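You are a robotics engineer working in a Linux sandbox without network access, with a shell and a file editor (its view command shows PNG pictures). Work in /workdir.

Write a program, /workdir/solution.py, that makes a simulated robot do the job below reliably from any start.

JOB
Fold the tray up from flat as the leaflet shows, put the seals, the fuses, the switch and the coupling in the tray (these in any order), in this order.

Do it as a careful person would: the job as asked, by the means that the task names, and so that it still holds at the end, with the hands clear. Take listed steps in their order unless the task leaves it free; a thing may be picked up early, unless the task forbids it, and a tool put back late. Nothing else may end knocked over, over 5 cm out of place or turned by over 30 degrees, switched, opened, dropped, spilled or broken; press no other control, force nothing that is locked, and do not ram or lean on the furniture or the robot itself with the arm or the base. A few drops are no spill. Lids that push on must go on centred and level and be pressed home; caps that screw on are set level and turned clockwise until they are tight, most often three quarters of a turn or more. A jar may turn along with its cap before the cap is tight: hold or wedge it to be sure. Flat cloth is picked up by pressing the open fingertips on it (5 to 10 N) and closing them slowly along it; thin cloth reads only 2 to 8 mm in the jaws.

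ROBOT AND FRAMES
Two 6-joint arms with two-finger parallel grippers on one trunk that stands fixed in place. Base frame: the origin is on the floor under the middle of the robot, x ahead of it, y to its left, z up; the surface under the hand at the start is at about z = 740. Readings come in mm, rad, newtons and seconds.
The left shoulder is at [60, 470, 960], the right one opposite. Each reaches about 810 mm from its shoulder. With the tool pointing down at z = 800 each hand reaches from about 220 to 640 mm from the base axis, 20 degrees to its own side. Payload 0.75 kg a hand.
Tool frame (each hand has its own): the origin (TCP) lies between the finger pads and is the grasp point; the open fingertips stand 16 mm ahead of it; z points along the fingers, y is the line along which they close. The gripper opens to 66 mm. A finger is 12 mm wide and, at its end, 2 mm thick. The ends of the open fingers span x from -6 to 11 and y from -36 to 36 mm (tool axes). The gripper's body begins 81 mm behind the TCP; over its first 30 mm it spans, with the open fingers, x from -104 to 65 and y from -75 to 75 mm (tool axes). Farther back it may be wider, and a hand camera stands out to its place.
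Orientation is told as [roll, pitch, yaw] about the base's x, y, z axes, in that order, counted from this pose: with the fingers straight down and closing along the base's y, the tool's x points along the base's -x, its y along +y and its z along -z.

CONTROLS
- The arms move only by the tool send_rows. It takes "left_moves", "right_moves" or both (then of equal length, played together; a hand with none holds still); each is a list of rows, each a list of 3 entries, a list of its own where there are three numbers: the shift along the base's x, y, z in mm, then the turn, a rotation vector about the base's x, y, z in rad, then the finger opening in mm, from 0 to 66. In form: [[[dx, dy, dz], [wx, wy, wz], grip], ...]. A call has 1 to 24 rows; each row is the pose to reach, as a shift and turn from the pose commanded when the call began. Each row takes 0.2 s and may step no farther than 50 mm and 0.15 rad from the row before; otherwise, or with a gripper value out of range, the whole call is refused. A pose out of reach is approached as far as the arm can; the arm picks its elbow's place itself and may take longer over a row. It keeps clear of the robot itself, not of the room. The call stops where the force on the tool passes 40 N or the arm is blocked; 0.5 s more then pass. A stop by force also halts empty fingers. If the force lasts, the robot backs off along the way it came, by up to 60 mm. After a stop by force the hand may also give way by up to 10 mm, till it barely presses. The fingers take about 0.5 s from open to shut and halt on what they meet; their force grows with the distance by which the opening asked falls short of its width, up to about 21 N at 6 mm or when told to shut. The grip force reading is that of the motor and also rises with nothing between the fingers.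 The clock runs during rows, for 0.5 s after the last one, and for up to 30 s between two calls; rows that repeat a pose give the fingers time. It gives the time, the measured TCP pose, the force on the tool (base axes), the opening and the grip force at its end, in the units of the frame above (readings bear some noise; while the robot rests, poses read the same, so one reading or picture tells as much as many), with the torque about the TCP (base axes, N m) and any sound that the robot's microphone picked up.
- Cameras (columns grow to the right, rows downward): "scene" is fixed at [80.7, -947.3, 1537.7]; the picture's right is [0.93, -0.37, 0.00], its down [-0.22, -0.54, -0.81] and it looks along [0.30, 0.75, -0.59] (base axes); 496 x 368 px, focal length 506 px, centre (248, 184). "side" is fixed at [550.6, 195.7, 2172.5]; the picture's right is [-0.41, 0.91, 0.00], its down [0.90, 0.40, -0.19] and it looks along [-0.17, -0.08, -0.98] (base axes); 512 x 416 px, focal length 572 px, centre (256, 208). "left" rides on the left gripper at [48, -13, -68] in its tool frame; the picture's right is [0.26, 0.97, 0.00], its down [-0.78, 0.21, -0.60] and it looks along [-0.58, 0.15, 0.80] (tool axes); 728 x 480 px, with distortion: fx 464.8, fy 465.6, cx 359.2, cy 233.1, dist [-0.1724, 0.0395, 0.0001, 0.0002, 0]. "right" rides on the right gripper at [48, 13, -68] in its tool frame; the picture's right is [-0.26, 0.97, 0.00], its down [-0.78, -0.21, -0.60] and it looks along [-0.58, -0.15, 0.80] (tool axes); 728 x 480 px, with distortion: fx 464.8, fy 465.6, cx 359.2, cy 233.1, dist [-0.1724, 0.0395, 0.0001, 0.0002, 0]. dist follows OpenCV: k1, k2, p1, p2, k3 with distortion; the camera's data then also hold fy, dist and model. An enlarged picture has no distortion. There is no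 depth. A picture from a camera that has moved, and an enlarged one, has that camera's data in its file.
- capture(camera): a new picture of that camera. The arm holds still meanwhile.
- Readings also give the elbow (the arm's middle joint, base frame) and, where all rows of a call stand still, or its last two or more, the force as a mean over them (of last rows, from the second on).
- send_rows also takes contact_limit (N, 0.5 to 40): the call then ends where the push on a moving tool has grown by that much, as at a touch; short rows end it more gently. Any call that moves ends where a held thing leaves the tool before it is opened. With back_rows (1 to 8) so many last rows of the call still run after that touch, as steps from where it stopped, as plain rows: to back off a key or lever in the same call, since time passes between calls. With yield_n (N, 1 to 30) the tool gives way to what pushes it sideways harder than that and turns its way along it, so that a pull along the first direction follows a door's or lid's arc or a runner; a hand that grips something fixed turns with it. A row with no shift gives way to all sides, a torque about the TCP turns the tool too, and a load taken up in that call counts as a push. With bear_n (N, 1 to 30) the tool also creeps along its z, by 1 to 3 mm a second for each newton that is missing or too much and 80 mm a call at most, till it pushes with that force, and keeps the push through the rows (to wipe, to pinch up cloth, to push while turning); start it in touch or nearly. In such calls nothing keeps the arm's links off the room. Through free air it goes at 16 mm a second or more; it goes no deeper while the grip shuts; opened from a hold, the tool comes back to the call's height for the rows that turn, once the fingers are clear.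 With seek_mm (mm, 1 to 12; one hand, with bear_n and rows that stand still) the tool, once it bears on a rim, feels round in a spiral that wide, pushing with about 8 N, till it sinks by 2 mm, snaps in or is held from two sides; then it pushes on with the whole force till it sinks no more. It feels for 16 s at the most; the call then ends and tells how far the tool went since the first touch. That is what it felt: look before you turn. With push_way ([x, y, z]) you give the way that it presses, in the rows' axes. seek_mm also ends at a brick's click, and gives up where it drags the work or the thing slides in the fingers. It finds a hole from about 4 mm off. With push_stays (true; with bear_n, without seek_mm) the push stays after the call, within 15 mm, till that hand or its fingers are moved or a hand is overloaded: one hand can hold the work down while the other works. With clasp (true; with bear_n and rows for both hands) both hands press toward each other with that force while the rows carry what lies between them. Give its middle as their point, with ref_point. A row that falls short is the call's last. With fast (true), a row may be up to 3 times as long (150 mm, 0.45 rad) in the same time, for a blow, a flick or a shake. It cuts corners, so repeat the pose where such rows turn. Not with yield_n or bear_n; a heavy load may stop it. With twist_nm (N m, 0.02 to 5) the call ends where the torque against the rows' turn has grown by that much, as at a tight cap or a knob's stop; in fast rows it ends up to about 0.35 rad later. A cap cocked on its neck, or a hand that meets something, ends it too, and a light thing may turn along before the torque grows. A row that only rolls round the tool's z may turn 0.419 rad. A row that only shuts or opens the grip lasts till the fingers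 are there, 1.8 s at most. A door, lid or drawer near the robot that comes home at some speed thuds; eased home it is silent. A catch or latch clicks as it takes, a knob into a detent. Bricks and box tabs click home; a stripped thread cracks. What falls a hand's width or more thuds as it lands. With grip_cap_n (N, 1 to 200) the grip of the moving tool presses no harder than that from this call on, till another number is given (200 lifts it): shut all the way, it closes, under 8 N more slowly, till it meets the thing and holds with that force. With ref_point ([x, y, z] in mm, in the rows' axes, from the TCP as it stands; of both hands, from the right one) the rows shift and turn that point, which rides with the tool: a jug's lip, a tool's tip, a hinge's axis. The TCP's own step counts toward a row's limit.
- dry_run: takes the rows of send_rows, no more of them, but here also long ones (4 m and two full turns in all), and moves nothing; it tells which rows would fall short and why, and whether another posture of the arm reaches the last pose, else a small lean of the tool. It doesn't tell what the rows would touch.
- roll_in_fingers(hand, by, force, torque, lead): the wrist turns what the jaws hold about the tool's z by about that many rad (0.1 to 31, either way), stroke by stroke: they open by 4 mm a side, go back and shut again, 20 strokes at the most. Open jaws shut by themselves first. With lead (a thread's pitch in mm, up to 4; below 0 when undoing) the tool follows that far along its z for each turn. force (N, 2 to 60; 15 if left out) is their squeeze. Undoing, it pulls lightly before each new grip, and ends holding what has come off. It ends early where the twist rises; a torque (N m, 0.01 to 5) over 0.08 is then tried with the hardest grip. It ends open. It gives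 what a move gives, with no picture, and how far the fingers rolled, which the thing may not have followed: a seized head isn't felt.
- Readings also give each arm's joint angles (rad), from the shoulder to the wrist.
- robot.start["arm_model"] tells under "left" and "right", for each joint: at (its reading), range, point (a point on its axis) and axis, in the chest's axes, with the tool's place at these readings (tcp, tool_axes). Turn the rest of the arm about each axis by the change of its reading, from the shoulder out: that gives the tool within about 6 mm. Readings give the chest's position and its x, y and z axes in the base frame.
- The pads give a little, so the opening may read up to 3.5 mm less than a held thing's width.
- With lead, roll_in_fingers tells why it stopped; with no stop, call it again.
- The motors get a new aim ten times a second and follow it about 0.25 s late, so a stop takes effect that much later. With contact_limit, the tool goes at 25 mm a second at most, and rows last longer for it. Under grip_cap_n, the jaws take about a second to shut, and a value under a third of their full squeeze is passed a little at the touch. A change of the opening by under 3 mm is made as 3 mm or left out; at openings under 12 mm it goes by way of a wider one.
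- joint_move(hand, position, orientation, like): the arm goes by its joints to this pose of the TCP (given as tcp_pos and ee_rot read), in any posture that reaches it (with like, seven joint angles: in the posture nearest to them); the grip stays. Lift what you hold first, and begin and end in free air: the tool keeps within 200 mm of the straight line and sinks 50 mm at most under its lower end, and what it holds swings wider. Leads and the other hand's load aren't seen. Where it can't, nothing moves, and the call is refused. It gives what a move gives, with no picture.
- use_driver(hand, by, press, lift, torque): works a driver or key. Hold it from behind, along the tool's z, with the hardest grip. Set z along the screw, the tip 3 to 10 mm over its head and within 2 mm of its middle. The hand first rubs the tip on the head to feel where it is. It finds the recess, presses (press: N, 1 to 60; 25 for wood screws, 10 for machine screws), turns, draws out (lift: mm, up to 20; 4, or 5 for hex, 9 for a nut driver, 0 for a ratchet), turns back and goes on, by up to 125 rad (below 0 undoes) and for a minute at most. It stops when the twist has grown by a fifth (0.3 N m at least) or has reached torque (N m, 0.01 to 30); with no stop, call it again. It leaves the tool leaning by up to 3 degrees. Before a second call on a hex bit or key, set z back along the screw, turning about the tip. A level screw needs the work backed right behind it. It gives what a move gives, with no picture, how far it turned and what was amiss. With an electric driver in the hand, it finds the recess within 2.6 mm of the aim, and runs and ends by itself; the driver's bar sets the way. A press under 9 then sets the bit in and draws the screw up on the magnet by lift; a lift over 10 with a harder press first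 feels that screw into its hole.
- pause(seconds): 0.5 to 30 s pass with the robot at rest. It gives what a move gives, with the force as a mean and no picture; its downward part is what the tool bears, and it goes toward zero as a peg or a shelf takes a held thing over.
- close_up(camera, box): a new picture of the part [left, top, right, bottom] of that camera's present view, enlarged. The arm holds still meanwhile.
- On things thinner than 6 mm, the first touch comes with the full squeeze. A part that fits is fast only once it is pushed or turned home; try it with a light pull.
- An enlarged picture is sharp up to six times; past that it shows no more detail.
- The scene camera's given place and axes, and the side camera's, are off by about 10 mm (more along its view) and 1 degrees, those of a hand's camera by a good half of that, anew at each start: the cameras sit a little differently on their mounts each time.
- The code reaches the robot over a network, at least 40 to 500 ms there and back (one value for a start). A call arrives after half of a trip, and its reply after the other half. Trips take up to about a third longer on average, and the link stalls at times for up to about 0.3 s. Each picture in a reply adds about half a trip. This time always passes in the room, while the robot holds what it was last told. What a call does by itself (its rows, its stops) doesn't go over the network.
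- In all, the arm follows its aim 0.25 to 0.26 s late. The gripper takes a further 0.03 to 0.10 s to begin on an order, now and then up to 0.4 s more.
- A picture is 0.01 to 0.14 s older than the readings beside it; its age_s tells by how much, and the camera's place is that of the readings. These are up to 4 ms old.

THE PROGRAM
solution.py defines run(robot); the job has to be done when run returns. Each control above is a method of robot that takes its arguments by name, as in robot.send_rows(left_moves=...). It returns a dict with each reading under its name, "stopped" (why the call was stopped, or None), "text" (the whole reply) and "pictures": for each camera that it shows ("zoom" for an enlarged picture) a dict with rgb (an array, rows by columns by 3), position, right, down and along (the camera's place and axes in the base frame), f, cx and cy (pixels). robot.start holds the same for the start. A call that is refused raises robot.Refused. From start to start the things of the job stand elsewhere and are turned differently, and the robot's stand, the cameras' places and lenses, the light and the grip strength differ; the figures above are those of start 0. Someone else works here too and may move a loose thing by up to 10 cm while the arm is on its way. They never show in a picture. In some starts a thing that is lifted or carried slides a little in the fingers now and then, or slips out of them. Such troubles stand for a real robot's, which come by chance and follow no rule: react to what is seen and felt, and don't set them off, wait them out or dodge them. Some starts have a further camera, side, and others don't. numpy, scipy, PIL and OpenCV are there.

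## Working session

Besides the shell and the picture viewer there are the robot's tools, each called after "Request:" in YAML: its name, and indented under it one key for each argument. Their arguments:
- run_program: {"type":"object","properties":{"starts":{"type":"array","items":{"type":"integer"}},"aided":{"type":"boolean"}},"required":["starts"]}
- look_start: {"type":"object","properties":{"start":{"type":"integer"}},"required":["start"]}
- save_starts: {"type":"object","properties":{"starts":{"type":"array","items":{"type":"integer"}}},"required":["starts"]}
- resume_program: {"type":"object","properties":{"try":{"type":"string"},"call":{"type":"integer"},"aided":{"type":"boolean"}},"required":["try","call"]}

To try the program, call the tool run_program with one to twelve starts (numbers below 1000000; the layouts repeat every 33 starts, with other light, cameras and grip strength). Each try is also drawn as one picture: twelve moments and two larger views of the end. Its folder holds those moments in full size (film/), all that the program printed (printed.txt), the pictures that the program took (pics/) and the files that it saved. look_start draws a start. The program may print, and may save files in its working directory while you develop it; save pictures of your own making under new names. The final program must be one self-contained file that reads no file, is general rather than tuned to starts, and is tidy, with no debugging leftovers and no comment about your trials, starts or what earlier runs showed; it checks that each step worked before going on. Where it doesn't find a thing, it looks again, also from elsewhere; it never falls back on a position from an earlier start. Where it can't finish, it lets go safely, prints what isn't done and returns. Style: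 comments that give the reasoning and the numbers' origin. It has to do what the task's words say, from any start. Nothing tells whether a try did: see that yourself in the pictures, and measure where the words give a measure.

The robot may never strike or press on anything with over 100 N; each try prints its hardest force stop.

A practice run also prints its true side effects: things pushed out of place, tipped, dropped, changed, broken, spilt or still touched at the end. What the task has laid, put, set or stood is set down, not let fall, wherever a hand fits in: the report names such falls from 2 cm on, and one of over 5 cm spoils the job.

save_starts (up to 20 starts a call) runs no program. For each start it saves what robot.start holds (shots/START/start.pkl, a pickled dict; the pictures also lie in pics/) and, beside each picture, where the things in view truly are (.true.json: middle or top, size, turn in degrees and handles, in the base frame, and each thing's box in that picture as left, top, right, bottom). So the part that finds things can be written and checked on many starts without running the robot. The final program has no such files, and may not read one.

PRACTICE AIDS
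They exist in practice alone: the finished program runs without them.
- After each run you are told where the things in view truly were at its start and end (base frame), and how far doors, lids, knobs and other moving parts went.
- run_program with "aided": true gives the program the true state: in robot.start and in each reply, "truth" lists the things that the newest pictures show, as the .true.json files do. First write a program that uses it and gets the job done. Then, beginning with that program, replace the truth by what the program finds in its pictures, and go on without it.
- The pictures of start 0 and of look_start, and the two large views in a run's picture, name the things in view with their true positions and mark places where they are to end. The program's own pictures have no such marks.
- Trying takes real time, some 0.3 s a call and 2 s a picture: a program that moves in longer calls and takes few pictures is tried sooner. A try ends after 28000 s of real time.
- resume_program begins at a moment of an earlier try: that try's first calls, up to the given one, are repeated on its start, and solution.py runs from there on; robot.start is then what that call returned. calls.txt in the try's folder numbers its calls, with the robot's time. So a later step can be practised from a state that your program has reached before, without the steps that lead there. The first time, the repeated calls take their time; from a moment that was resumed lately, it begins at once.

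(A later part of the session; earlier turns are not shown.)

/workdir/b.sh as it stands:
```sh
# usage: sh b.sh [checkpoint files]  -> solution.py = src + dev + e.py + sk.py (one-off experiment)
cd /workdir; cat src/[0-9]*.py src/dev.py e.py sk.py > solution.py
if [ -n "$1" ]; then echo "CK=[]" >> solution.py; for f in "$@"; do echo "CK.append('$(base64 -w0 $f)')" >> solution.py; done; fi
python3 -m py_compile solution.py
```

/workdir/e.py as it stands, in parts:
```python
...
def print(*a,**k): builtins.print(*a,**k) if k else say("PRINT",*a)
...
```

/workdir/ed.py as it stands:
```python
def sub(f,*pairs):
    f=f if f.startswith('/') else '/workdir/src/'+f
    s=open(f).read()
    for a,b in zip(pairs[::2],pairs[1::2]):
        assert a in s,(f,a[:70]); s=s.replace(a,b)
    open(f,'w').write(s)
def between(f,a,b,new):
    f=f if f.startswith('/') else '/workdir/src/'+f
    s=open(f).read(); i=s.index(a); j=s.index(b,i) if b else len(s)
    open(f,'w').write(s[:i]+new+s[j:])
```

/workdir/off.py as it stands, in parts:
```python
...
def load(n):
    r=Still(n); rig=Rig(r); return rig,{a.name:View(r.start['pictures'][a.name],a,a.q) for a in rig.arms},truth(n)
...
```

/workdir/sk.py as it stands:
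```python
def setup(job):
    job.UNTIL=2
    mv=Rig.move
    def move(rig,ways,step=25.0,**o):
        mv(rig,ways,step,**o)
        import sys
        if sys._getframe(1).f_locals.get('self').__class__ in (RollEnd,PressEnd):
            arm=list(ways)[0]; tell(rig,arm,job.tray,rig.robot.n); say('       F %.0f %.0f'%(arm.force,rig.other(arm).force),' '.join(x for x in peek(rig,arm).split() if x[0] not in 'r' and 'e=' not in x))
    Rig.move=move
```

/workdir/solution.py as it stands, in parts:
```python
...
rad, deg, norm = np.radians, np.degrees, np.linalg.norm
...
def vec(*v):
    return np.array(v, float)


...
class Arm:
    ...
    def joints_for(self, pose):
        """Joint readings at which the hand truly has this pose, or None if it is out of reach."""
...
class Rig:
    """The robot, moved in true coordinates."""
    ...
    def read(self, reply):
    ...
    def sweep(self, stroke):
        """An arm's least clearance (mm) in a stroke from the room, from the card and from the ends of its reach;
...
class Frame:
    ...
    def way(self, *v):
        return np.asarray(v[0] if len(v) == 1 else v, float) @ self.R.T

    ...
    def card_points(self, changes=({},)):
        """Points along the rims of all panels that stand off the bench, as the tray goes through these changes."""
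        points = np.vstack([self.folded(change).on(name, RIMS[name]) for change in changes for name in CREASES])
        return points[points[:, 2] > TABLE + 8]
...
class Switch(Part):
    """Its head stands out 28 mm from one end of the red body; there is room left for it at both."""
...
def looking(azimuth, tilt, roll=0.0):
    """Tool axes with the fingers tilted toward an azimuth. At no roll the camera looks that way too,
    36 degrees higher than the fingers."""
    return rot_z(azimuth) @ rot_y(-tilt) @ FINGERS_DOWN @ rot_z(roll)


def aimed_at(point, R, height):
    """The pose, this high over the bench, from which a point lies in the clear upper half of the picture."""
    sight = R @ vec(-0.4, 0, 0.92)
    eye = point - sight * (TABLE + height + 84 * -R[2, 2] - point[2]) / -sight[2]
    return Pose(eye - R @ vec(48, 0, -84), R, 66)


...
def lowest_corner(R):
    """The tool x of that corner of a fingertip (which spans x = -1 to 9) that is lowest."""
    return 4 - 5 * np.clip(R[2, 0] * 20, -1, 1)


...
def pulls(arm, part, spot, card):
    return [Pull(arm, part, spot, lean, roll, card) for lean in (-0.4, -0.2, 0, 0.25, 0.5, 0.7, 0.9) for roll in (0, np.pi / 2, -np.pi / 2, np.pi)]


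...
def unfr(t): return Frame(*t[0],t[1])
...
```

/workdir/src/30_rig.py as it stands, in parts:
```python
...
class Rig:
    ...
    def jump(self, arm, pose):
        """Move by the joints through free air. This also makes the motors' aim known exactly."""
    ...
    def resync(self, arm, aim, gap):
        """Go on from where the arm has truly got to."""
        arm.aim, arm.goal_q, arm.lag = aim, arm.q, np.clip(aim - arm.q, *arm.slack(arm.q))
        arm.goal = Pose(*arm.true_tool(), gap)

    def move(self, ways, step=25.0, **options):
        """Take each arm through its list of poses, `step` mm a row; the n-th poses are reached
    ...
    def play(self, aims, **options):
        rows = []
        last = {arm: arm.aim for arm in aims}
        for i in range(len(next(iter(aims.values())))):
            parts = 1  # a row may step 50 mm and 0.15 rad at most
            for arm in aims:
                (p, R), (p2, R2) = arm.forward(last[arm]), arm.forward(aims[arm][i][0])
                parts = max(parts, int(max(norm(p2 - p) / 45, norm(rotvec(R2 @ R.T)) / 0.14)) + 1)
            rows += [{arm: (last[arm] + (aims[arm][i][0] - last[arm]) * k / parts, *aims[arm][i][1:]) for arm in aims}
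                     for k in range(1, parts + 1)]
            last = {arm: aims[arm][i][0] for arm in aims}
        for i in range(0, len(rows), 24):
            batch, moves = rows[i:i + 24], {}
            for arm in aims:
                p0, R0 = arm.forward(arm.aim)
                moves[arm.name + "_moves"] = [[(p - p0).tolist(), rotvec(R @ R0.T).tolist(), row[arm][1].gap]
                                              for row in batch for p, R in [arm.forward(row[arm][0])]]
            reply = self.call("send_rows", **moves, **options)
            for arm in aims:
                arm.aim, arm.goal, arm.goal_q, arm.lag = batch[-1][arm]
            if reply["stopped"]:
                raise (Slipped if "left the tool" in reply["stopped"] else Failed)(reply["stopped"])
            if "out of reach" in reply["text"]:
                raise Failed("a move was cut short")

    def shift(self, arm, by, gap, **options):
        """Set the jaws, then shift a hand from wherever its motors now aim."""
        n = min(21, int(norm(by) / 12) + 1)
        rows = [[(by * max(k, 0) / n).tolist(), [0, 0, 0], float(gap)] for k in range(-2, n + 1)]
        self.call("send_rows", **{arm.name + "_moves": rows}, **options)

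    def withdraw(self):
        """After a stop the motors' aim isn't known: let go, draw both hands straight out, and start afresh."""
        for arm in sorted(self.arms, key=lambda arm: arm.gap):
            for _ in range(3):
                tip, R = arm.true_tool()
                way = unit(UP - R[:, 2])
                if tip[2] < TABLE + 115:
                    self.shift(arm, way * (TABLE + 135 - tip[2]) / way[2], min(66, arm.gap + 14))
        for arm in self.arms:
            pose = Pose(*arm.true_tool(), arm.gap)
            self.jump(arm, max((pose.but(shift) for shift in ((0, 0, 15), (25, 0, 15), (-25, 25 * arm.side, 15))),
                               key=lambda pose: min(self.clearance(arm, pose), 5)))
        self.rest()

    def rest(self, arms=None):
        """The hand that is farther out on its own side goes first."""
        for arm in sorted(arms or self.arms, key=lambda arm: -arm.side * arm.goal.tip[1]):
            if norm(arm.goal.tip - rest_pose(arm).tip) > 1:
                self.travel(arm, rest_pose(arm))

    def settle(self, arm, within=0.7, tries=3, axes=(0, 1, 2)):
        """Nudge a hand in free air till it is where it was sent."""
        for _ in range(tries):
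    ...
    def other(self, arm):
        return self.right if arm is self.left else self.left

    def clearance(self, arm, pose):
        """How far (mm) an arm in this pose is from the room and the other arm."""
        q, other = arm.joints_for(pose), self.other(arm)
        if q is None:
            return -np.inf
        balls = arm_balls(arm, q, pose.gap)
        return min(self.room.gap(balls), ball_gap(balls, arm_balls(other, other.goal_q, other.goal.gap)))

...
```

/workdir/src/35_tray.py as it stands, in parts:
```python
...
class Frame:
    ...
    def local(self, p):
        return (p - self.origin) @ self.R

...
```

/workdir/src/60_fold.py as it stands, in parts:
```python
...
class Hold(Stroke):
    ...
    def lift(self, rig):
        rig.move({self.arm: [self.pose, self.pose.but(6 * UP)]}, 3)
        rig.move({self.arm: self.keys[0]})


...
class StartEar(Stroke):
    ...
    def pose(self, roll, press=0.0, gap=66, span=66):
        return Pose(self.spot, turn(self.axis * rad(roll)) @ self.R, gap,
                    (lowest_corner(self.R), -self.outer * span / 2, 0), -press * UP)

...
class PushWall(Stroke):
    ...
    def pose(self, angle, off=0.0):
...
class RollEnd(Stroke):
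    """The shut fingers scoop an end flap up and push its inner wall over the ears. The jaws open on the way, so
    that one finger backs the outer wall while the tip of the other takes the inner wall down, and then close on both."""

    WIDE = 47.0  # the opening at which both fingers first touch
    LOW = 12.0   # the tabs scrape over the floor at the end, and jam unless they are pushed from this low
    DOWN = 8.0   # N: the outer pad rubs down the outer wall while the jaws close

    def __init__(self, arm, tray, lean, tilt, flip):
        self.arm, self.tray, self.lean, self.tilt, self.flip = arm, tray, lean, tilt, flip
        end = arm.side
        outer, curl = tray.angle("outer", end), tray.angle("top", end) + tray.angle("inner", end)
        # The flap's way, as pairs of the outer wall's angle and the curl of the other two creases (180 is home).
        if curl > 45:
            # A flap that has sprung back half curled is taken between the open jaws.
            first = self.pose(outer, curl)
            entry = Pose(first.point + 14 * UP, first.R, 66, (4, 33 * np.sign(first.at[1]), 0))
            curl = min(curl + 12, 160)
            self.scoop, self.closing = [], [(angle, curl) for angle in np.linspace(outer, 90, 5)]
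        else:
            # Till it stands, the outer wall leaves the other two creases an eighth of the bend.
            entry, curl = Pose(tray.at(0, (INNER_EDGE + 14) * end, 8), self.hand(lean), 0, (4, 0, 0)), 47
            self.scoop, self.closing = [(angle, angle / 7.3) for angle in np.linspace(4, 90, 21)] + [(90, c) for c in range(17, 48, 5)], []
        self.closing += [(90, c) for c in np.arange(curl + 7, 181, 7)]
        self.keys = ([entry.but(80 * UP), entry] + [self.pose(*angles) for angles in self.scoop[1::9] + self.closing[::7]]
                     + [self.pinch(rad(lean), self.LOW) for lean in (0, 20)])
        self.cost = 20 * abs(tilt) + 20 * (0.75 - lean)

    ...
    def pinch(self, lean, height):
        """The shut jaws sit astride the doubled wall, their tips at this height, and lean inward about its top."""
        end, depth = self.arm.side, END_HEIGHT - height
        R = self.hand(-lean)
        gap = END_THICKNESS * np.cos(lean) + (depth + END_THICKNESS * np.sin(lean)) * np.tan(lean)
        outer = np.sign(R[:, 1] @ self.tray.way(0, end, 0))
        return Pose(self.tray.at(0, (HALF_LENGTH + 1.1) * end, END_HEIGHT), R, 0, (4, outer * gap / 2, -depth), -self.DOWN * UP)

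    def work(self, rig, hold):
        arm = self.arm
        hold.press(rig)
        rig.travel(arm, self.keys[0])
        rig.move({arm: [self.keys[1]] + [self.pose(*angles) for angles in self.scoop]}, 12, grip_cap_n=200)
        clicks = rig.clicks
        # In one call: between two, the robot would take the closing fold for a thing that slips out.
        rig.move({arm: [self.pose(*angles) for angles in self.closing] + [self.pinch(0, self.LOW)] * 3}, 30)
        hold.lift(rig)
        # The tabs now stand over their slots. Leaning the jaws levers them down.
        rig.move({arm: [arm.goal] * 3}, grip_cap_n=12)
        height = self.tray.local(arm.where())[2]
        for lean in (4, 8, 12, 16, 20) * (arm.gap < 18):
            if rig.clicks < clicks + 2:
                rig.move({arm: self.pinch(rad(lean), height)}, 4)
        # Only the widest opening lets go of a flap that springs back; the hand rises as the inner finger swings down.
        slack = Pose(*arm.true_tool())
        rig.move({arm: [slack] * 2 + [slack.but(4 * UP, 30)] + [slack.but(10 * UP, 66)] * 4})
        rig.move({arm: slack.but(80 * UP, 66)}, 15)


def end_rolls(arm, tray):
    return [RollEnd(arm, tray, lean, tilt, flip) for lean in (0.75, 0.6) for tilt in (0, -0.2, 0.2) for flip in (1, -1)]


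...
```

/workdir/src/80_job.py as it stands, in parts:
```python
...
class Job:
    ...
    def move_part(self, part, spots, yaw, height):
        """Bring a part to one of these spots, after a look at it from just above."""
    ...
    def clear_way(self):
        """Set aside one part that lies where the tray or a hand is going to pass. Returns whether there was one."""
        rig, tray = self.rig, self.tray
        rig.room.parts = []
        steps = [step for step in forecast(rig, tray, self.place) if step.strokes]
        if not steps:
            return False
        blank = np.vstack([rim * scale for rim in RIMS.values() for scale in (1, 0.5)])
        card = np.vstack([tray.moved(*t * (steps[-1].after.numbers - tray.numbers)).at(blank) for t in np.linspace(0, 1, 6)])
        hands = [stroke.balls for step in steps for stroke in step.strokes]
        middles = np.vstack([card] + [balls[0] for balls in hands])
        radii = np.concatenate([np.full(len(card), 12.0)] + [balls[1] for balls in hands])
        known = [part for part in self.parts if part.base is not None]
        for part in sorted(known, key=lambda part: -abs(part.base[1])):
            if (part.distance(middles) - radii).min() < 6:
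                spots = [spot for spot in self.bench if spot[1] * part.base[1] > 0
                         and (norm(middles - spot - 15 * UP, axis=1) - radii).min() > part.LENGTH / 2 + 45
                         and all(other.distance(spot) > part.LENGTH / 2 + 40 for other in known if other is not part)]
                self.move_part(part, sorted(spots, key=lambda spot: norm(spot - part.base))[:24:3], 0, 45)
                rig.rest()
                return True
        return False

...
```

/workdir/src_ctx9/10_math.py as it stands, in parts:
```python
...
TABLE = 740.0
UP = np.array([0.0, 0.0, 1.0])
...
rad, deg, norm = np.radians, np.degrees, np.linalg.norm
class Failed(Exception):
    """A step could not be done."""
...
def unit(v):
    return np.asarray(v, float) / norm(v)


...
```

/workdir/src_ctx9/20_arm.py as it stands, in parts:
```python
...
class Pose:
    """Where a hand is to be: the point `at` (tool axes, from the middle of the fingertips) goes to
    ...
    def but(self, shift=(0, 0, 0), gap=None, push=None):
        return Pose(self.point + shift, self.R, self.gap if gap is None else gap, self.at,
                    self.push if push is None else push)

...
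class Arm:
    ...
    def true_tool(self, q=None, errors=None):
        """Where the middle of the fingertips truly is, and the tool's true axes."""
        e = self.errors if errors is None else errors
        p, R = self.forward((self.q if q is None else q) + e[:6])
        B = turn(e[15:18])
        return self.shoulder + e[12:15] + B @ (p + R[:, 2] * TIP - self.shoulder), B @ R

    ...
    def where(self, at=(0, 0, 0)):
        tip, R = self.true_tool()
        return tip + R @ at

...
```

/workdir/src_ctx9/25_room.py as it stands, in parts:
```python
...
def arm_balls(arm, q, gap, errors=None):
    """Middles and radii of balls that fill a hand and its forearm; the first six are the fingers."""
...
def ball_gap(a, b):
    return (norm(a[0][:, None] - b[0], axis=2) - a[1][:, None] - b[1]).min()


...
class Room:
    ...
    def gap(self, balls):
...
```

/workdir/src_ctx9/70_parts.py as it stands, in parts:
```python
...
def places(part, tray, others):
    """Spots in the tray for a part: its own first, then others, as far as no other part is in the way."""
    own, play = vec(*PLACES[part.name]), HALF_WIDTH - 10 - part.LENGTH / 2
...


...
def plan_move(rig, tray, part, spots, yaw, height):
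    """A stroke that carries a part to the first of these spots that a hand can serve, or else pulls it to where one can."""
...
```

```bash
cd /workdir && python3 - <<'EOF'
from ed import *
between('60_fold.py','''        clicks = rig.clicks
        # In one call''','def end_rolls(','''        try:
            self.close(rig, hold)
        finally:
            # Only the widest opening lets go of a flap that springs back; the hand rises as the inner finger swings down.
            slack = Pose(*arm.true_tool())
            rig.move({arm: [slack] * 2 + [slack.but(4 * UP, 30)] + [slack.but(10 * UP, 66)] * 4})
            rig.move({arm: slack.but(80 * UP, 66)}, 15)

    def close(self, rig, hold):
        arm, clicks = self.arm, rig.clicks
        # In one call: between two, the robot would take the closing fold for a thing that slips out.
        rig.move({arm: [self.pose(*angles) for angles in self.closing] + [self.pinch(0, self.LOW)] * 3}, 30)
        hold.lift(rig)
        # The tabs now stand over their slots. Leaning the jaws levers them down.
        rig.move({arm: [arm.goal] * 3}, grip_cap_n=12)
        height = max(self.tray.local(arm.where())[2], self.LOW - 3)
        for lean in (4, 8, 12) * (arm.gap < 18):
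            if rig.clicks < clicks + 2:
                rig.move({arm: self.pinch(rad(lean), height)}, 4)


''')
sub('60_fold.py','for lean in (0, 20)])','for lean in (0, 12)])','DOWN = 8.0 ','DOWN = 7.0 ')
sub('30_rig.py','''            if reply["stopped"]:
                raise''','''            if reply["stopped"]:
                for arm in self.arms:   # a stop leaves the motors aiming at about where the joints are
                    self.resync(arm, arm.q, arm.goal.gap)
                raise''')
EOF
cut -c1-170 runs/065_start47/log.txt; tail -22 runs/065_start35/log.txt | cut -c1-250; cat src/70_parts.py
```

```text
   overview 0
cal 10 worst 0.23 2.1 err 1.4
  gauge [0.2 4.8 0. ]
blank 451.2 -50.2 9.7  leaflet [ 699. -145.] -3 spots 274 place 400
39 lift an ear r 20
    452 -48 10 e--=11 | 0.98 
56 slide the tray within reach r 20
    touch 0.7, at 0.4
    along 0.87 stayed 0.93
    401 -1 -1  | 0.98 
76 lift a long wall r 7
    touch 0.9, at -0.6
    along 0.57 stayed 0.91
    407 -1 -3 w+=18 | 0.98 
102 stand a long wall up r 4
    408 -2 -3 w+=84 e++=-13 e+-=-12 | 0.98 
127 lift a long wall r 1
    411 -1 -3 w-=21 | 0.98 
154 stand a long wall up l 5
   force call 161 29 34
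    463 -10 -13 w-=53 | 0.98 
175 move switch [625. 115. 740.] -> [625. 115. 740.]
PRINT While trying to make room: neither hand gets at the switch
179 move switch [625. 115. 740.] -> [625. 115. 740.]
PRINT While trying to make room: neither hand gets at the switch
183 move switch [625. 115. 740.] -> [625. 115. 740.]
PRINT While trying to make room: neither hand gets at the switch
187 move switch [625. 115. 740.] -> [625. 115. 740.]
PRINT While trying to make room: neither hand gets at the switch
191 move switch [625. 115. 740.] -> [625. 115. 740.]
PRINT While trying to make room: neither hand gets at the switch
195 move switch [625. 115. 740.] -> [625. 115. 740.]
PRINT While trying to make room: neither hand gets at the switch
199 move switch [625. 115. 740.] -> [625. 115. 740.]
PRINT While trying to make room: neither hand gets at the switch
203 move switch [625. 115. 740.] -> [625. 115. 740.]
PRINT While trying to make room: neither hand gets at the switch
207 stand a long wall up l 3
   force call 213 29 35
    511 -23 -17 e++=-4 | 0.98 
227 move switch [625. 115. 740.] -> [625. 115. 740.]
PRINT While trying to make room: neither hand gets at the switch
231 move switch [625. 115. 740.] -> [625. 115. 740.]
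PRINT While trying to make room: neither hand gets at the switch
235 move switch [625. 115. 740.] -> [625. 115. 740.]
PRINT While trying to make room: neither hand gets at the switch
239 move switch [625. 115. 740.] -> [625. 115. 740.]
PRINT While trying to make room: neither hand gets at the switch
243 move switch [625. 115. 740.] -> [625. 115. 740.]
PRINT While trying to make room: neither hand gets at the switch
247 move switch [625. 115. 740.] -> [625. 115. 740.]
PRINT While trying to make room: neither hand gets at the switch
251 move switch [625. 115. 740.] -> [625. 115. 740.]
PRINT While trying to make room: neither hand gets at the switch
255 move switch [625. 115. 740.] -> [625. 115. 740.]
PRINT While trying to make room: neither hand gets at the switch
259 stand a long wall up l -0
   !! STOP call 266 send_rows stopped in row 4 (right hand): the force on the tool passed its limit at 40 N (the readings are from after the stop); the commanded pose is 
PRINT While trying to stand a long wall up: stopped in row 4 (right hand): the force on the tool passed its limit at 40 N (the readings are from after the stop); the comm
    535 -38 -23 w-=63 e--=6 | 0.98 
276 move switch [625. 115. 740.] -> [625. 115. 740.]
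PRINT While trying to make room: neither hand gets at the switch
280 move switch [625. 115. 740.] -> [625. 115. 740.]
PRINT While trying to make room: neither hand gets at the switch
284 move switch [625. 115. 740.] -> [625. 115. 740.]
PRINT While trying to make room: neither hand gets at the switch
288 move switch [625. 115. 740.] -> [625. 115. 740.]
PRINT While trying to make room: neither hand gets at the switch
292 move switch [625. 115. 740.] -> [625. 115. 740.]
PRINT While trying to make room: neither hand gets at the switch
296 move switch [625. 115. 740.] -> [625. 115. 740.]
PRINT While trying to make room: neither hand gets at the switch
300 move switch [625. 115. 740.] -> [625. 115. 740.]
PRINT While trying to make room: neither hand gets at the switch
304 move switch [625. 115. 740.] -> [625. 115. 740.]
PRINT While trying to make room: neither hand gets at the switch
308 slide the tray within reach r 12
    408 -1 -0  | 0.98 
327 stand a long wall up l 5
    408 -1 -1 w-=79 e-+=-11 e--=-10 | 0.97 
346 stand a long wall up l 5
    409 1 -1 w-=85 e-+=-21 e--=-22 | 0.97 
366 turn an ear in l 3
    410 2 -0 e++=82 | 0.96 
396 turn an ear in l -2
    410 2 -0 e-+=83 | 0.96 
426 turn an ear in r 2
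    409 2 0 e+-=80 | 0.96 
456 turn an ear in r -5
    408 3 0 e--=85 | 0.97 
483 lift an end wall r -8
    403 3 0 o+=14 | 0.97 
510 roll an end wall over the ears l 8
   !! call 525 heard: click, click
    400 5 -0 o+=89 t+=85 i+=94 e++=90 e-+=90 | 0.95 err -0.0 -0.5 0.2 t+ true 93 i+ true 86
539 lift an end wall l -9
    397 3 -1 o-=13 e--=76 | 0.94 err 0.3 -0.2 -0.3 t+ true 93 i+ true 86
566 roll an end wall over the ears r 6
   !! call 580 heard: click, click
    394 1 -0 e+-=90 o-=89 t-=85 i-=94 e--=90 | 0.93 err -0.3 0.2 -0.1 t+ true 93 i+ true 86
595 move switch [625. 115. 740.] -> [688.  96. 740.]
PRINT While trying to pack the switch: neither hand gets at the switch
    394 1 -0  | 0.93 err -0.2 0.2 -0.1 t+ true 93 i+ true 86
   overview False
   no hold at call 626 gap 65.3
619 move seals [629. 316. 740.] -> [629. 315. 740.]
    394 1 -0  | 0.93 err -0.2 0.3 -0.1 t+ true 93 i+ true 86
   overview False
646 move fuses [ 629. -261.  740.] -> [419. -53. 743.]
    393 -1 0  | 0.85 err -0.1 -0.0 -0.4 t+ true 93 i+ true 86
668 move coupling [ 455. -411.  740.] -> [365. -55. 743.]
    393 -1 0  | 0.79 err -0.4 -0.0 -0.3 t+ true 93 i+ true 86
687 move switch [687.  95. 740.] -> [687.  95. 740.]
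PRINT While trying to pack the switch: neither hand gets at the switch
    393 -1 0  | 0.80 err -0.5 -0.0 -0.4 t+ true 93 i+ true 86
   overview False
   pull l [685. 318. 740.] to [685. 363. 740.] z [ 0.5 -0.1 -0.9]
   pull l [690. 361. 740.] to [667. 400. 740.] z [ 0.5 -0.1 -0.9]
709 move seals [687. 317. 740.] -> [396.  44. 743.]
    393 -1 0  | 0.64 err -0.3 0.5 -0.4 t+ true 93 i+ true 86
751 move switch [688.  94. 740.] -> [688.  94. 740.]
PRINT While trying to pack the switch: neither hand gets at the switch
    393 -1 0  | 0.63 err -0.3 0.5 -0.4 t+ true 93 i+ true 86
   overview False
773 move switch [689.  93. 740.] -> [689.  93. 740.]
PRINT While trying to pack the switch: neither hand gets at the switch
    393 -1 0  | 0.63 err -0.4 0.8 -0.5 t+ true 93 i+ true 86
   overview False
795 move switch [688.  95. 740.] -> [688.  95. 740.]
PRINT While trying to pack the switch: neither hand gets at the switch
    393 -1 0  | 0.64 err -0.4 0.5 -0.4 t+ true 93 i+ true 86
   overview False
817 move switch [688.  93. 740.] -> [688.  93. 740.]
PRINT While trying to pack the switch: neither hand gets at the switch
    393 -1 0  | 0.64 err -0.2 0.6 -0.4 t+ true 93 i+ true 86
   overview False
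undone ['put the switch in the tray'] calls 839 t 1795 real 2608
    400 4 1 e--=83 | 0.97 
302 lift an end wall r -6
   !! STOP call 314 send_rows stopped in row 21 (right hand): the held thing left the tool; the commanded pose is now the measured one
PRINT While trying to lift an end wall: stopped in row 21 (right hand): the held thing left the tool; the commanded pose is now the measured one
    391 10 2 o+=6 | 0.97 
324 lift an end wall r -10
    385 11 2 o+=14 | 0.97 err 0.7 1.2 0.2 o+ true 0 o- true 14
346 roll an end wall over the ears l 8
    387 17 1 o+=49 t+=19 i+=87 | 0.95 err 0.1 0.6 0.1 o+ true 0 t+ true 0 i+ true 0 o- true 51 t- true 32 i- true 72
375 roll an end wall over the ears l 8
    387 16 1 i+=53 | 0.95 err 0.1 0.0 0.1 o+ true 1 t+ true 1 i+ true 1 o- true 51 i- true 71
393 roll an end wall over the ears l 6
    391 16 0 t+=15 i+=59 | 0.96 err 0.5 0.1 -0.2 o+ true 1 t+ true 1 i+ true 1 o- true 50 i- true 71
411 roll an end wall over the ears l -2
   !! STOP call 418 send_rows stopped in row 6 (left hand): the held thing left the tool; the commanded pose is now the measured one
   !! call 428 left hand out of reach, approached as far as the arm can: row 1 (row 1: the arm would meet the other arm; short by 15.0 mm and 0.035 rad)
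PRINT While trying to roll an end wall over the ears: a move was cut short
   !! call 429 left hand out of reach, approached as far as the arm can: row 4 (row 4: the arm would meet the other arm; short by 11.0 mm and 0.0 rad)
   !! call 430 left hand out of reach, approached as far as the arm can: row 4 (row 4: the arm would meet the other arm; short by 10.0 mm and 0.0 rad)
   !! call 431 left hand out of reach, approached as far as the arm can: row 4 (row 4: the arm would meet the other arm; short by 11.0 mm and 0.0 rad)
FAILED joint_move was refused: it found no way there; nothing moved
undone ['fold the tray', 'put the switch in the tray', 'put the seals in the tray', 'put the fuses in the tray', 'put the coupling in the tray'] calls 432 t 978 real 1617
# ---------------------------------------------------------------- moving the parts

# Places in the tray (which is 130 by 200 mm inside), each part lying across it. They leave 15 mm for a finger
# between two parts, and 30 mm at the ends, where the finger has grown thick by the height of the wall.
PLACES = {"seals": (3, 45), "switch": (2, -7), "fuses": (25, -54), "coupling": (-29, -54)}


class Carry(Stroke):
    """The jaws take a part across its width, and set it down with its middle at `spot`, turned by `spin`."""

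    SQUEEZE = 9.0  # N: ten times a part's weight, and light enough for a carton
    touches = False

    def __init__(self, arm, part, yaw, lean, play, spot, spin, height, card):
        self.arm, self.part, self.spot, self.spin = arm, part, spot, spin
        pads = max(part.height - 11, 11) * UP
        R = rot_z(yaw) @ rot_y(lean) @ FINGERS_DOWN
        self.pick = Pose(part.base + pads, R, part.width + play, (4, 0, -4))
        self.place = Pose(spot + pads, rot_z(spin) @ R, part.width + 6, self.pick.at)
        self.way = []
        for t in np.linspace(0, 1, 6):
            point = self.pick.point + t * (self.place.point - self.pick.point)
            self.way.append(Pose((*point[:2], TABLE + height + pads[2]), rot_z(t * spin) @ R, part.width, self.pick.at))
        self.keys = [aimed_at(part.base + part.height / 2 * UP, R, 125), self.pick] + self.way + [self.place]
        self.card = [card] * len(self.keys)
        self.cost = 25 * abs(lean) + abs(spin) + (20 - play) / 3

    def holds(self):
        return self.part.width - 5 < self.arm.gap < self.part.width + 3

    def work(self, rig):
        arm, part = self.arm, self.part
        rig.move({arm: [self.way[0].but(gap=self.pick.gap), self.pick.but(24 * UP)]})
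        rig.settle(arm, 1.0)
        rig.move({arm: self.pick.but(8 * UP)}, 6)
        if arm.where(self.pick.at)[2] < arm.goal.point[2] + 3.5:   # else a finger has come down on something
            rig.move({arm: self.pick}, 4)
            rig.move({arm: [self.pick.but(gap=0)] * 7}, grip_cap_n=self.SQUEEZE)
        if not self.holds():
            rig.move({arm: [arm.goal.but(gap=self.pick.gap)] * 3 + [self.way[0].but(gap=self.pick.gap)]}, 15)
            return
        try:
            rig.move({arm: [pose.but(gap=0) for pose in [self.pick.but(10 * UP)] + self.way]}, 16)
            rig.move({arm: self.place.but(34 * UP, 0)}, 12)
            rig.settle(arm, 1.0, axes=(0, 1))
            rig.move({arm: [self.place.but(6 * UP, 0), self.place.but(gap=0), self.place.but(gap=0, push=-3 * UP)]}, 5)
        except Failed:
            part.fallen = True
            if self.holds():   # not to be let fall
                rig.shift(arm, (self.pick.point[2] - 5 - arm.where(self.pick.at)[2]) * UP, 0, contact_limit=12)
            raise
        held = self.holds()
        part.fallen |= not held
        rig.move({arm: [self.place] * 3 + [self.place.but(30 * UP)]}, 8)
        rig.move({arm: self.way[-1].but(25 * UP, self.place.gap)})
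        if held:
            part.base, part.yaw = self.spot, part.yaw + self.spin


def places(part, tray, others):
    """Spots in the tray for a part: its own first, then others, as far as no other part is in the way."""
    own, play = vec(*PLACES[part.name]), HALF_WIDTH - 10 - part.LENGTH / 2
    spare = sorted(itertools.product((0, play, -play), range(-66, 67, 12)), key=lambda spot: norm(spot - own))
    spots = [tray.at(*spot, CARD) for spot in (own, *spare)]
    return [spot for spot in spots if all(other.distance(part.put(spot, tray.yaw).footprint()).min() > 4 for other in others)]


def carries(arm, part, spot, goal, height, card):
    """Ways to bring a part to a spot so that it lies at the yaw `goal`, either way round, its underside `height` over the bench on the way."""
    options = []
    for yaw in part.grip_yaws():
        least = wrap(goal - yaw, np.pi)
        options += [Carry(arm, part, yaw, lean, play, spot, spin, height, card) for spin in (least, least - np.sign(least) * np.pi)
                    for lean in (0, 0.25, -0.25, 0.5, -0.5) for play in (20, 8)]
    return options


class Pull(Stroke):
    """Where no grip reaches a part, the shut fingertips, which can lean any way, press on its top and draw it along the bench."""

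    PRESS = 7.0  # N: twice what the joints' friction leaves uncertain
    touches = False

    def __init__(self, arm, part, spot, lean, roll, card):
        self.arm, self.part, self.spot = arm, part, spot
        out = part.base - arm.shoulder
        R = looking(np.arctan2(out[1], out[0]), lean, roll)
        self.start, self.end = (Pose(base + part.height * UP, R, 0, (lowest_corner(R), 0, 0)) for base in (part.base, spot))
        self.keys = [aimed_at(self.start.point, R, 125), self.start.but(50 * UP),
                     *(pose.but(push=-self.PRESS * UP) for pose in (self.start, self.end)), self.end.but(80 * UP)]
        self.card, self.cost = [card] * len(self.keys), 15 * abs(lean) + abs(roll)

    def work(self, rig):
        arm = self.arm
        rig.move({arm: [self.keys[1], self.start.but(10 * UP)]})
        rig.settle(arm, 1.5)
        rig.move({arm: [self.start, self.keys[2]]}, 3)
        rig.move({arm: self.keys[3]}, 6)
        rig.move({arm: [self.end, self.end.but(8 * UP)]}, 3)
        rig.move({arm: self.keys[4]})
        self.part.base = self.spot


def pulls(arm, part, spot, card):
    return [Pull(arm, part, spot, lean, roll, card) for lean in (-0.4, -0.2, 0, 0.25, 0.5, 0.7, 0.9) for roll in (0, np.pi / 2, -np.pi / 2, np.pi)]


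def plan_move(rig, tray, part, spots, yaw, height):
    """A stroke that carries a part to the first of these spots that a hand can serve, or else pulls it to where one can."""
    def choose(options, *arguments):
        _, strokes = max((rig.choose(options(arm, *arguments, rig.room.card)) for arm in rig.arms), key=lambda choice: choice[0])
        return strokes and strokes[0]
    for spot in spots[:12]:
        if carry := choose(carries, part, spot, yaw, height):
            return carry
    things = np.vstack([tray.on(name, RIMS[name]) for name in SHAPES] + [other.footprint() for other in rig.room.parts])
    for length, angle in itertools.product((45, 80, 120, 160) if spots else (), np.arange(12) * np.pi / 6):
        way = [part.put(part.base + t * length * rot_z(angle)[:, 0], part.yaw) for t in (0.25, 0.5, 0.75, 1)]
        spot = way[-1].base
        # Not toward the bench's edges, and a quarter farther than it has to go.
        if (spot[0] >= min(part.base[0], 400) and abs(spot[1]) <= max(abs(part.base[1]), 420)
                and min(step.distance(things).min() for step in way) > 8
                and all(choose(carries, step, spots[0], yaw, height) for step in way[2:]) and (pull := choose(pulls, part, spot))):
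            return pull
    raise Failed(f"neither hand gets at the {part.name}")
```

```bash
cd /workdir && ls runs/065_start47 | head -80 | tr '\n' ' '; grep -nE "^ *(59[0-9]|60[0-9]|61[0-9]|62[0-9])[ :.]" runs/065_start47/calls.txt | cut -c1-200; python3 - <<'EOF'
import pickle,glob,re
for f in sorted(glob.glob('runs/065_start47/*.vw'),key=lambda f:int(re.findall(r'(\d+)\.vw',f)[0])):
    d=pickle.load(open(f,'rb')); t=d['truth']
    print(f[17:],[(k,t[k]['centre'],t[k].get('yaw')) for k in ('switch','seals') if k in t])
EOF
```

```text
cal39.vw calls.txt ck102.pk ck127.pk ck154.pk ck175.pk ck227.pk ck276.pk ck327.pk ck346.pk ck366.pk ck39.pk ck396.pk ck426.pk ck456.pk ck483.pk ck510.pk ck539.pk ck56.pk ck566.pk ck595.pk ck619.pk ck646.pk ck668.pk ck687.pk ck709.pk ck751.pk ck76.pk ck773.pk ck795.pk ck817.pk film film.png log.txt look102.vw look127.vw look154.vw look175.vw look227.vw look276.vw look327.vw look346.vw look366.vw look396.vw look426.vw look456.vw look483.vw look510.vw look539.vw look56.vw look566.vw look595.vw look605.vw look632.vw look668.vw look687.vw look695.vw look751.vw look759.vw look76.vw look781.vw look803.vw look825.vw pics printed.txt solution.py survey16.vw survey619.vw survey646.vw survey709.vw survey773.vw survey795.vw survey817.vw survey839.vw 590:590 1343.0 s send_rows
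591:591 1347.2 s send_rows
592:592 1350.1 s send_rows
593:593 1350.3 s capture
594:594 1350.7 s capture
595:595 1353.8 s send_rows
596:596 1359.5 s send_rows
597:597 1359.7 s capture
598:598 1362.5 s joint_move
599:599 1363.4 s joint_move
600:600 1364.6 s send_rows
601:601 1366.9 s send_rows
602:602 1369.9 s send_rows
603:603 1370.1 s capture
604:604 1370.5 s capture
605:605 1373.5 s send_rows
606:606 1376.8 s send_rows
607:607 1377.0 s capture
608:608 1377.4 s capture
609:609 1380.3 s send_rows
610:610 1380.5 s capture
611:611 1380.9 s capture
612:612 1385.3 s send_rows
613:613 1385.5 s capture
614:614 1385.8 s capture
615:615 1389.1 s send_rows
616:616 1389.3 s capture
617:617 1389.8 s capture
618:618 1393.2 s send_rows
619:619 1395.4 s send_rows
620:620 1399.5 s send_rows
621:621 1399.7 s capture
622:622 1402.0 s send_rows
623:623 1403.0 s send_rows
624:624 1404.1 s send_rows
625:625 1405.0 s send_rows
626:626 1406.4 s send_rows
627:627 1409.0 s send_rows
628:628 1413.3 s send_rows
629:629 1416.3 s send_rows
survey16.vw [('switch', [621.0, 100.0, 752.0], -117.0), ('seals', [632.0, 309.0, 751.0], -65.0)]
cal39.vw [('switch', [621.0, 100.0, 752.0], -117.0), ('seals', [632.0, 309.0, 751.0], -65.0)]
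look56.vw [('switch', [621.0, 100.0, 752.0], -117.0), ('seals', [632.0, 309.0, 751.0], -65.0)]
look76.vw [('switch', [621.0, 100.0, 752.0], -117.0), ('seals', [632.0, 309.0, 751.0], -65.0)]
look102.vw [('switch', [621.0, 100.0, 752.0], -117.0), ('seals', [632.0, 309.0, 751.0], -65.0)]
look127.vw [('switch', [621.0, 100.0, 752.0], -117.0), ('seals', [632.0, 309.0, 751.0], -65.0)]
look154.vw [('switch', [621.0, 100.0, 752.0], -117.0), ('seals', [632.0, 309.0, 751.0], -65.0)]
look175.vw [('switch', [621.0, 100.0, 752.0], -117.0), ('seals', [632.0, 309.0, 751.0], -65.0)]
look227.vw [('switch', [645.0, 91.0, 752.0], -113.0), ('seals', [632.0, 309.0, 751.0], -65.0)]
look276.vw [('switch', [687.0, 73.0, 752.0], -95.0), ('seals', [632.0, 309.0, 751.0], -65.0)]
look327.vw [('switch', [690.0, 73.0, 752.0], -94.0), ('seals', [632.0, 309.0, 751.0], -65.0)]
look346.vw [('switch', [690.0, 73.0, 752.0], -94.0), ('seals', [632.0, 309.0, 751.0], -65.0)]
look366.vw [('switch', [690.0, 73.0, 752.0], -94.0), ('seals', [632.0, 309.0, 751.0], -65.0)]
look396.vw [('switch', [690.0, 73.0, 752.0], -94.0), ('seals', [632.0, 309.0, 751.0], -65.0)]
look426.vw [('switch', [690.0, 73.0, 752.0], -94.0), ('seals', [632.0, 309.0, 751.0], -65.0)]
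look456.vw [('switch', [690.0, 73.0, 752.0], -94.0), ('seals', [632.0, 309.0, 751.0], -65.0)]
look483.vw [('switch', [690.0, 73.0, 752.0], -94.0), ('seals', [632.0, 309.0, 751.0], -65.0)]
look510.vw [('switch', [690.0, 73.0, 752.0], -94.0), ('seals', [632.0, 309.0, 751.0], -65.0)]
look539.vw [('switch', [690.0, 73.0, 752.0], -94.0), ('seals', [632.0, 309.0, 751.0], -65.0)]
look566.vw [('switch', [690.0, 73.0, 752.0], -94.0), ('seals', [632.0, 309.0, 751.0], -65.0)]
look595.vw [('switch', [690.0, 73.0, 752.0], -94.0), ('seals', [632.0, 309.0, 751.0], -65.0)]
look605.vw [('switch', [690.0, 73.0, 752.0], -94.0), ('seals', [632.0, 309.0, 751.0], -65.0)]
survey619.vw [('switch', [690.0, 73.0, 752.0], -94.0), ('seals', [632.0, 309.0, 751.0], -65.0)]
look632.vw [('switch', [690.0, 73.0, 752.0], -94.0), ('seals', [690.0, 313.0, 751.0], -65.0)]
survey646.vw [('switch', [690.0, 73.0, 752.0], -94.0), ('seals', [690.0, 313.0, 751.0], -65.0)]
look668.vw [('switch', [690.0, 73.0, 752.0], -94.0), ('seals', [690.0, 313.0, 751.0], -65.0)]
look687.vw [('switch', [690.0, 73.0, 752.0], -94.0), ('seals', [690.0, 313.0, 751.0], -65.0)]
look695.vw [('switch', [690.0, 73.0, 752.0], -94.0), ('seals', [690.0, 313.0, 751.0], -65.0)]
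survey709.vw [('switch', [690.0, 73.0, 752.0], -94.0), ('seals', [690.0, 313.0, 751.0], -65.0)]
look751.vw [('switch', [690.0, 73.0, 752.0], -94.0), ('seals', [392.0, 41.0, 754.0], 179.0)]
look759.vw [('switch', [690.0, 73.0, 752.0], -94.0), ('seals', [392.0, 41.0, 754.0], 179.0)]
survey773.vw [('switch', [690.0, 73.0, 752.0], -94.0), ('seals', [392.0, 41.0, 754.0], 179.0)]
look781.vw [('switch', [690.0, 73.0, 752.0], -94.0), ('seals', [392.0, 41.0, 754.0], 179.0)]
survey795.vw [('switch', [690.0, 73.0, 752.0], -94.0), ('seals', [392.0, 41.0, 754.0], 179.0)]
look803.vw [('switch', [690.0, 73.0, 752.0], -94.0), ('seals', [392.0, 41.0, 754.0], 179.0)]
survey817.vw [('switch', [690.0, 73.0, 752.0], -94.0), ('seals', [392.0, 41.0, 754.0], 179.0)]
look825.vw [('switch', [690.0, 73.0, 752.0], -94.0), ('seals', [392.0, 41.0, 754.0], 179.0)]
survey839.vw [('switch', [690.0, 73.0, 752.0], -94.0), ('seals', [392.0, 41.0, 754.0], 179.0)]
```

```bash
cd /workdir && cat src/25_room.py; : > sk.py; sh b.sh; cat > g2.py <<'EOF'
import pickle,sys,time
exec(open('solution.py').read())
d=pickle.load(open('runs/065_start47/ck687.pk','rb'))
class R: start=pickle.load(open('shots/0/start.pkl','rb'))
rig=Rig(R())
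for a,x in zip(rig.arms,d['arms']):
    vars(a).update(x); a.goal=Pose((0,0,0),np.eye(3)); vars(a.goal).update(x['goal'])
tray=unfr(d['tray']); rig.room.leaflet=d['leaflet']; rig.room.card=tray.card_points(); rig.room.parts=[]
p=Switch('switch'); vars(p).update(d['parts'][0]); print(p.base,deg(p.yaw),d['leaflet'][0])
for arm in rig.arms:
  for s in pulls(arm,p,p.base+(-60,0,0),rig.room.card):
    js=[arm.joints_for(k) for k in s.keys]
    print(arm.name[0],'%.2f'%s.cost,''.join('x' if q is None else '.' for q in js),'%.0f'%rig.sweep(s),[int(600-norm(arm_balls(arm,q,0)[0][15]-arm.shoulder)) for q in js if q is not None], [int(rig.room.gap(arm_balls(arm,q,0))) for q in js if q is not None])
EOF
python3 g2.py | awk 'NR==1 || $3!="xxxxx"' | head -30
```

```text
# ---------------------------------------------------------------- clearance

# A hand as balls (x, y, z, radius; tool axes from the fingertips): the rail, the bracket that stands
# out to x = -104, the hand camera, the body up to the wrist.
HAND_BALLS = np.array([(0, y, -113, 20) for y in (-57, -28, 28, 57)]
                      + [(-85, 0, -122, 28), (-45, 0, -122, 28), (48, 0, -100, 24),
                         (0, 0, -140, 42), (0, 0, -180, 35), (0, 0, -216, 35)], float)
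DECK = vec(182, 835)  # the robot's own deck reaches to this x and z


def arm_balls(arm, q, gap, errors=None):
    """Middles and radii of balls that fill a hand and its forearm; the first six are the fingers."""
    tip, R = arm.true_tool(q, errors)
    fingers = [(3, s * (gap / 2 + 0.2 * d), -d, 5 + 0.2 * d) for s in (1, -1) for d in (25, 50, 75)]
    balls = np.vstack([fingers, HAND_BALLS])
    middles = tip + balls[:, :3] @ R.T
    elbow = arm.shoulder + rot_z(-arm.side * q[0]) @ rot_y(q[1]) @ ELBOW
    forearm = middles[-1] + np.outer((0.2, 0.4, 0.6, 0.8), elbow - middles[-1])
    return np.vstack([middles, forearm]), np.r_[balls[:, 3], [32] * 4]


def ball_gap(a, b):
    return (norm(a[0][:, None] - b[0], axis=2) - a[1][:, None] - b[1]).min()


def deck_gap(balls):
    middles, radii = balls
    return (np.hypot(np.maximum(middles[:, 0] - DECK[0], 0), np.maximum(middles[:, 2] - DECK[1], 0)) - radii).min()


class Room:
    """What the hands keep clear of: bench, deck, leaflet and the loose parts."""

    def __init__(self):
        self.leaflet = None   # middle of its lower edge, and its axes: along that edge, up the sheet, out of it
        self.parts = []
        self.card = np.zeros((1, 3))   # points on what stands up of the tray, for the ways between strokes

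    def gap(self, balls):
        middles, radii = balls
        gaps = [middles[6:, 2] - radii[6:] - TABLE, deck_gap(balls)]
        if self.leaflet is not None:
            p = (middles - self.leaflet[0]) @ self.leaflet[1]
            gaps.append(norm(p - np.clip(p, (-210, 0, -150), (210, 297, 0)), axis=1) - radii)
        gaps += [part.distance(middles) - radii for part in self.parts]
        return min(g.min() for g in gaps)
```

```bash
cd /workdir && python3 g2.py | head -30; grep -n "def looking" -A8 src/*.py;  grep -n "def aimed_at" -A8 src/*.py
```

```text
src/50_survey.py:3:def looking(azimuth, tilt, roll=0.0):
src/50_survey.py-4-    """Tool axes with the fingers tilted toward an azimuth. At no roll the camera looks that way too,
src/50_survey.py-5-    36 degrees higher than the fingers."""
src/50_survey.py-6-    return rot_z(azimuth) @ rot_y(-tilt) @ FINGERS_DOWN @ rot_z(roll)
src/50_survey.py-7-
src/50_survey.py-8-
src/50_survey.py-9-def aimed_at(point, R, height):
src/50_survey.py-10-    """The pose, this high over the bench, from which a point lies in the clear upper half of the picture."""
src/50_survey.py-11-    sight = R @ vec(-0.4, 0, 0.92)
src/50_survey.py:9:def aimed_at(point, R, height):
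src/50_survey.py-10-    """The pose, this high over the bench, from which a point lies in the clear upper half of the picture."""
src/50_survey.py-11-    sight = R @ vec(-0.4, 0, 0.92)
src/50_survey.py-12-    eye = point - sight * (TABLE + height + 84 * -R[2, 2] - point[2]) / -sight[2]
src/50_survey.py-13-    return Pose(eye - R @ vec(48, 0, -84), R, 66)
src/50_survey.py-14-
src/50_survey.py-15-
src/50_survey.py-16-def survey_poses(arm, again=False):
src/50_survey.py-17-    """From over the leaflet's top, four pictures cover all that an arm reaches; a second round is taken from elsewhere."""
```

```bash
cd /workdir && python3 g2.py 2>&1 | head -30; ls -la g2.py; tail -5 solution.py
```

```text
-rw-r--r-- 1 agent agent 880 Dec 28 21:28 g2.py
    if 'setup' in globals(): setup(job)
    try: job.do()
    except Failed as e: say('FAILED',e)
    except Stop: pass
    say('undone',job.undone(),'calls',job.rig.robot.n,'t %.0f real %.0f'%(job.rig.robot.t,time.time()-t0))
```

```bash
cd /workdir && sed -i 's/^d=pickle.load/print=builtins.print\nd=pickle.load/' g2.py && python3 g2.py 2>&1 | awk 'NR==1 || $3!="xxxxx"' | head -30
```

```text
[687.4  94.7 740. ] 76.58371471298754 [ 699. -145.  742.]
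l 7.50 .xx.. -inf [102, 15, 10] [188, 67, 131]
l 9.07 .xx.. -inf [19, 22, 18] [147, 74, 133]
l 9.07 .xx.. -inf [19, 23, 18] [150, 74, 133]
l 10.50 .xx.. -inf [238, 51, 49] [177, 49, 129]
l 12.07 ..x.. -inf [87, 7, 57, 56] [154, 73, 52, 132]
l 12.07 ..x.. -inf [87, 7, 57, 56] [154, 73, 52, 132]
l 13.64 xxx.x -inf [57] [33]
l 13.50 x..xx -inf [32, 29] [75, 30]
l 15.07 x.xxx -inf [37] [75]
l 15.07 x.xxx -inf [37] [75]
r 10.50 .xxxx -inf [129] [177]
r 15.07 .xxxx -inf [49] [130]
r 15.07 .xxxx -inf [49] [130]
```

```bash
cd /workdir && python3 - <<'EOF'
from ed import *
between('70_parts.py','''        out = part.base - arm.shoulder
        R = looking''','''        self.card, self.cost = [card] * len(self.keys), 15''','''        out = part.base - arm.shoulder
        # At the end of its reach the hand has to lean far; it rights itself as the part comes nearer, or the wrist would stretch.
        gained = max(norm(out) - norm(spot - arm.shoulder), 0)
        seeing, first, last = (looking(np.arctan2(out[1], out[0]), a, roll) for a in (min(lean, 0.5), lean, max(lean - gained / 220, min(lean, 0.4))))
        self.start, self.end = (Pose(base + part.height * UP, R, 0, (lowest_corner(first), 0, 0)) for base, R in ((part.base, first), (spot, last)))
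        self.keys = [aimed_at(self.start.point, seeing, 125), self.start.but(30 * UP),
                     *(pose.but(push=-self.PRESS * UP) for pose in (self.start, self.end)), self.end.but(70 * UP)]
''')
sub('70_parts.py','for lean in (-0.4, -0.2, 0, 0.25, 0.5, 0.7, 0.9) for roll in (0, np.pi / 2, -np.pi / 2, np.pi)]','for lean in (-0.4, -0.2, 0, 0.25, 0.5, 0.7, 0.8, 0.9, 1.0, 1.1)\n            for roll in (0, np.pi / 2, -np.pi / 2, np.pi)]',
 '''    PRESS = 7.0  # N: twice what the joints' friction leaves uncertain''','''    PRESS = 7.0  # N: enough to be sure of the touch in spite of the joints' friction''',
 "        # Not toward the bench's edges, and a quarter farther than it has to go.","        # Not toward the bench's edges; and as it may lag, a grip has to reach it after three quarters of the way.")
EOF
sh b.sh; cat > g2.py <<'EOF'
import pickle,sys,time
exec(open('solution.py').read())
print=builtins.print
d=pickle.load(open('runs/065_start47/ck687.pk','rb'))
class R: start=pickle.load(open('shots/0/start.pkl','rb'))
rig=Rig(R())
for a,x in zip(rig.arms,d['arms']):
    vars(a).update(x); a.goal=Pose((0,0,0),np.eye(3)); vars(a.goal).update(x['goal'])
tray=unfr(d['tray']); rig.room.leaflet=None; rig.room.card=tray.card_points(); rig.room.parts=[]
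p=Switch('switch'); vars(p).update(d['parts'][0])
for x in (600,640,680,720,760):
    row=''
    for y in (0,50,100,150,200,300,400,500,560):
        p.base=vec(x,y,740)
        try: s=plan_move(rig,tray,p,places(p,tray,[])[:1],tray.yaw,72); row+=type(s).__name__[0]+' '
        except Failed: row+='- '
    print(x,row)
EOF
time python3 g2.py
```

```text
600 P P P P P C C C C 
640 - P P P P P C C C 
680 - - P P P P P P P 
720 - - - - - P P P P 
760 - - - - - - P P P 
real	0m36.403s
user	0m36.545s
sys	0m0.056s
```

```bash
cd /workdir && python3 - <<'EOF'
from ed import *
sub('70_parts.py','(45, 80, 120, 160) if spots','(45, 80, 120, 160, 210) if spots')
between('30_rig.py','    def withdraw(self):','    def rest(self','''    def withdraw(self):
        """After a stop the motors' aim isn't known exactly: let go, draw both hands straight out, and start afresh.
        A hand that is free goes first, then one that only presses; each leaves room for the other."""
        for arm in sorted(self.arms, key=lambda arm: (arm.where()[2] < TABLE + 70, arm.gap)):
            for _ in range(3):
                tip, R = arm.true_tool()
                way = unit(UP - R[:, 2])
                if tip[2] < TABLE + 115:
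                    self.shift(arm, way * (TABLE + 135 - tip[2]) / way[2], min(66, arm.gap + 14))
            if arm.where()[2] > TABLE + 100 and ball_gap(*(arm_balls(each, each.q, 66) for each in self.arms)) < 50:
                self.shift(arm, vec(0, 70 * arm.side, 0), arm.gap)
        for arm in self.arms:
            self.resync(arm, arm.q, arm.gap)
        for arm in self.arms:
            poses = [arm.goal.but(shift) for shift in ((0, 0, 15), (25, 0, 15), (-25, 25 * arm.side, 15), (0, 40 * arm.side, 30))]
            for pose in sorted(poses, key=lambda pose: -min(self.clearance(arm, pose), 5)):
                with contextlib.suppress(Failed):
                    self.jump(arm, pose)
                    break
        self.rest()

''')
sub('80_job.py','''                self.move_part(part, sorted(spots, key=lambda spot: norm(spot - part.base))[:24:3], 0, 45)
                rig.rest()
                return True
''','''                with contextlib.suppress(OutOfReach):   # then the steps have to keep clear of it
                    self.move_part(part, sorted(spots, key=lambda spot: norm(spot - part.base))[:24:3], 0, 45)
                    rig.rest()
                    return True
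        rig.rest()
''')
sub('70_parts.py','raise Failed(f"neither hand','raise OutOfReach(f"neither hand')
EOF
cat src/10_math.py | sed -n 1,45p; cat src/90_run.py
```

```text
import contextlib
import copy
import functools
import itertools

import cv2
import numpy as np
from scipy.ndimage import map_coordinates
from scipy.optimize import least_squares
from scipy.spatial.transform import Rotation

# ---------------------------------------------------------------- geometry

TABLE = 740.0
UP = np.array([0.0, 0.0, 1.0])
FINGERS_DOWN = np.diag([-1.0, 1.0, -1.0])  # the tool's axes at roll = pitch = yaw = 0
rad, deg, norm = np.radians, np.degrees, np.linalg.norm


class Failed(Exception):
    """A step could not be done."""


class Slipped(Failed):
    """The robot stopped because what the jaws held has left them."""


def vec(*v):
    return np.array(v, float)


def unit(v):
    return np.asarray(v, float) / norm(v)


def turn(rotvec):
    return cv2.Rodrigues(np.asarray(rotvec, float))[0]


def rotvec(R):
    return Rotation.from_matrix(R).as_rotvec()


def rot_x(a):
    c, s = np.cos(a), np.sin(a)


def run(robot):
    job = Job(robot)
    try:
        job.do()
    except Failed as trouble:
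        print("Can't go on:", trouble)
        with contextlib.suppress(Failed):
            job.rig.withdraw()
    print("Not done: " + "; ".join(job.undone()) if job.undone() else "The tray is folded, and the four parts lie in it.")
```

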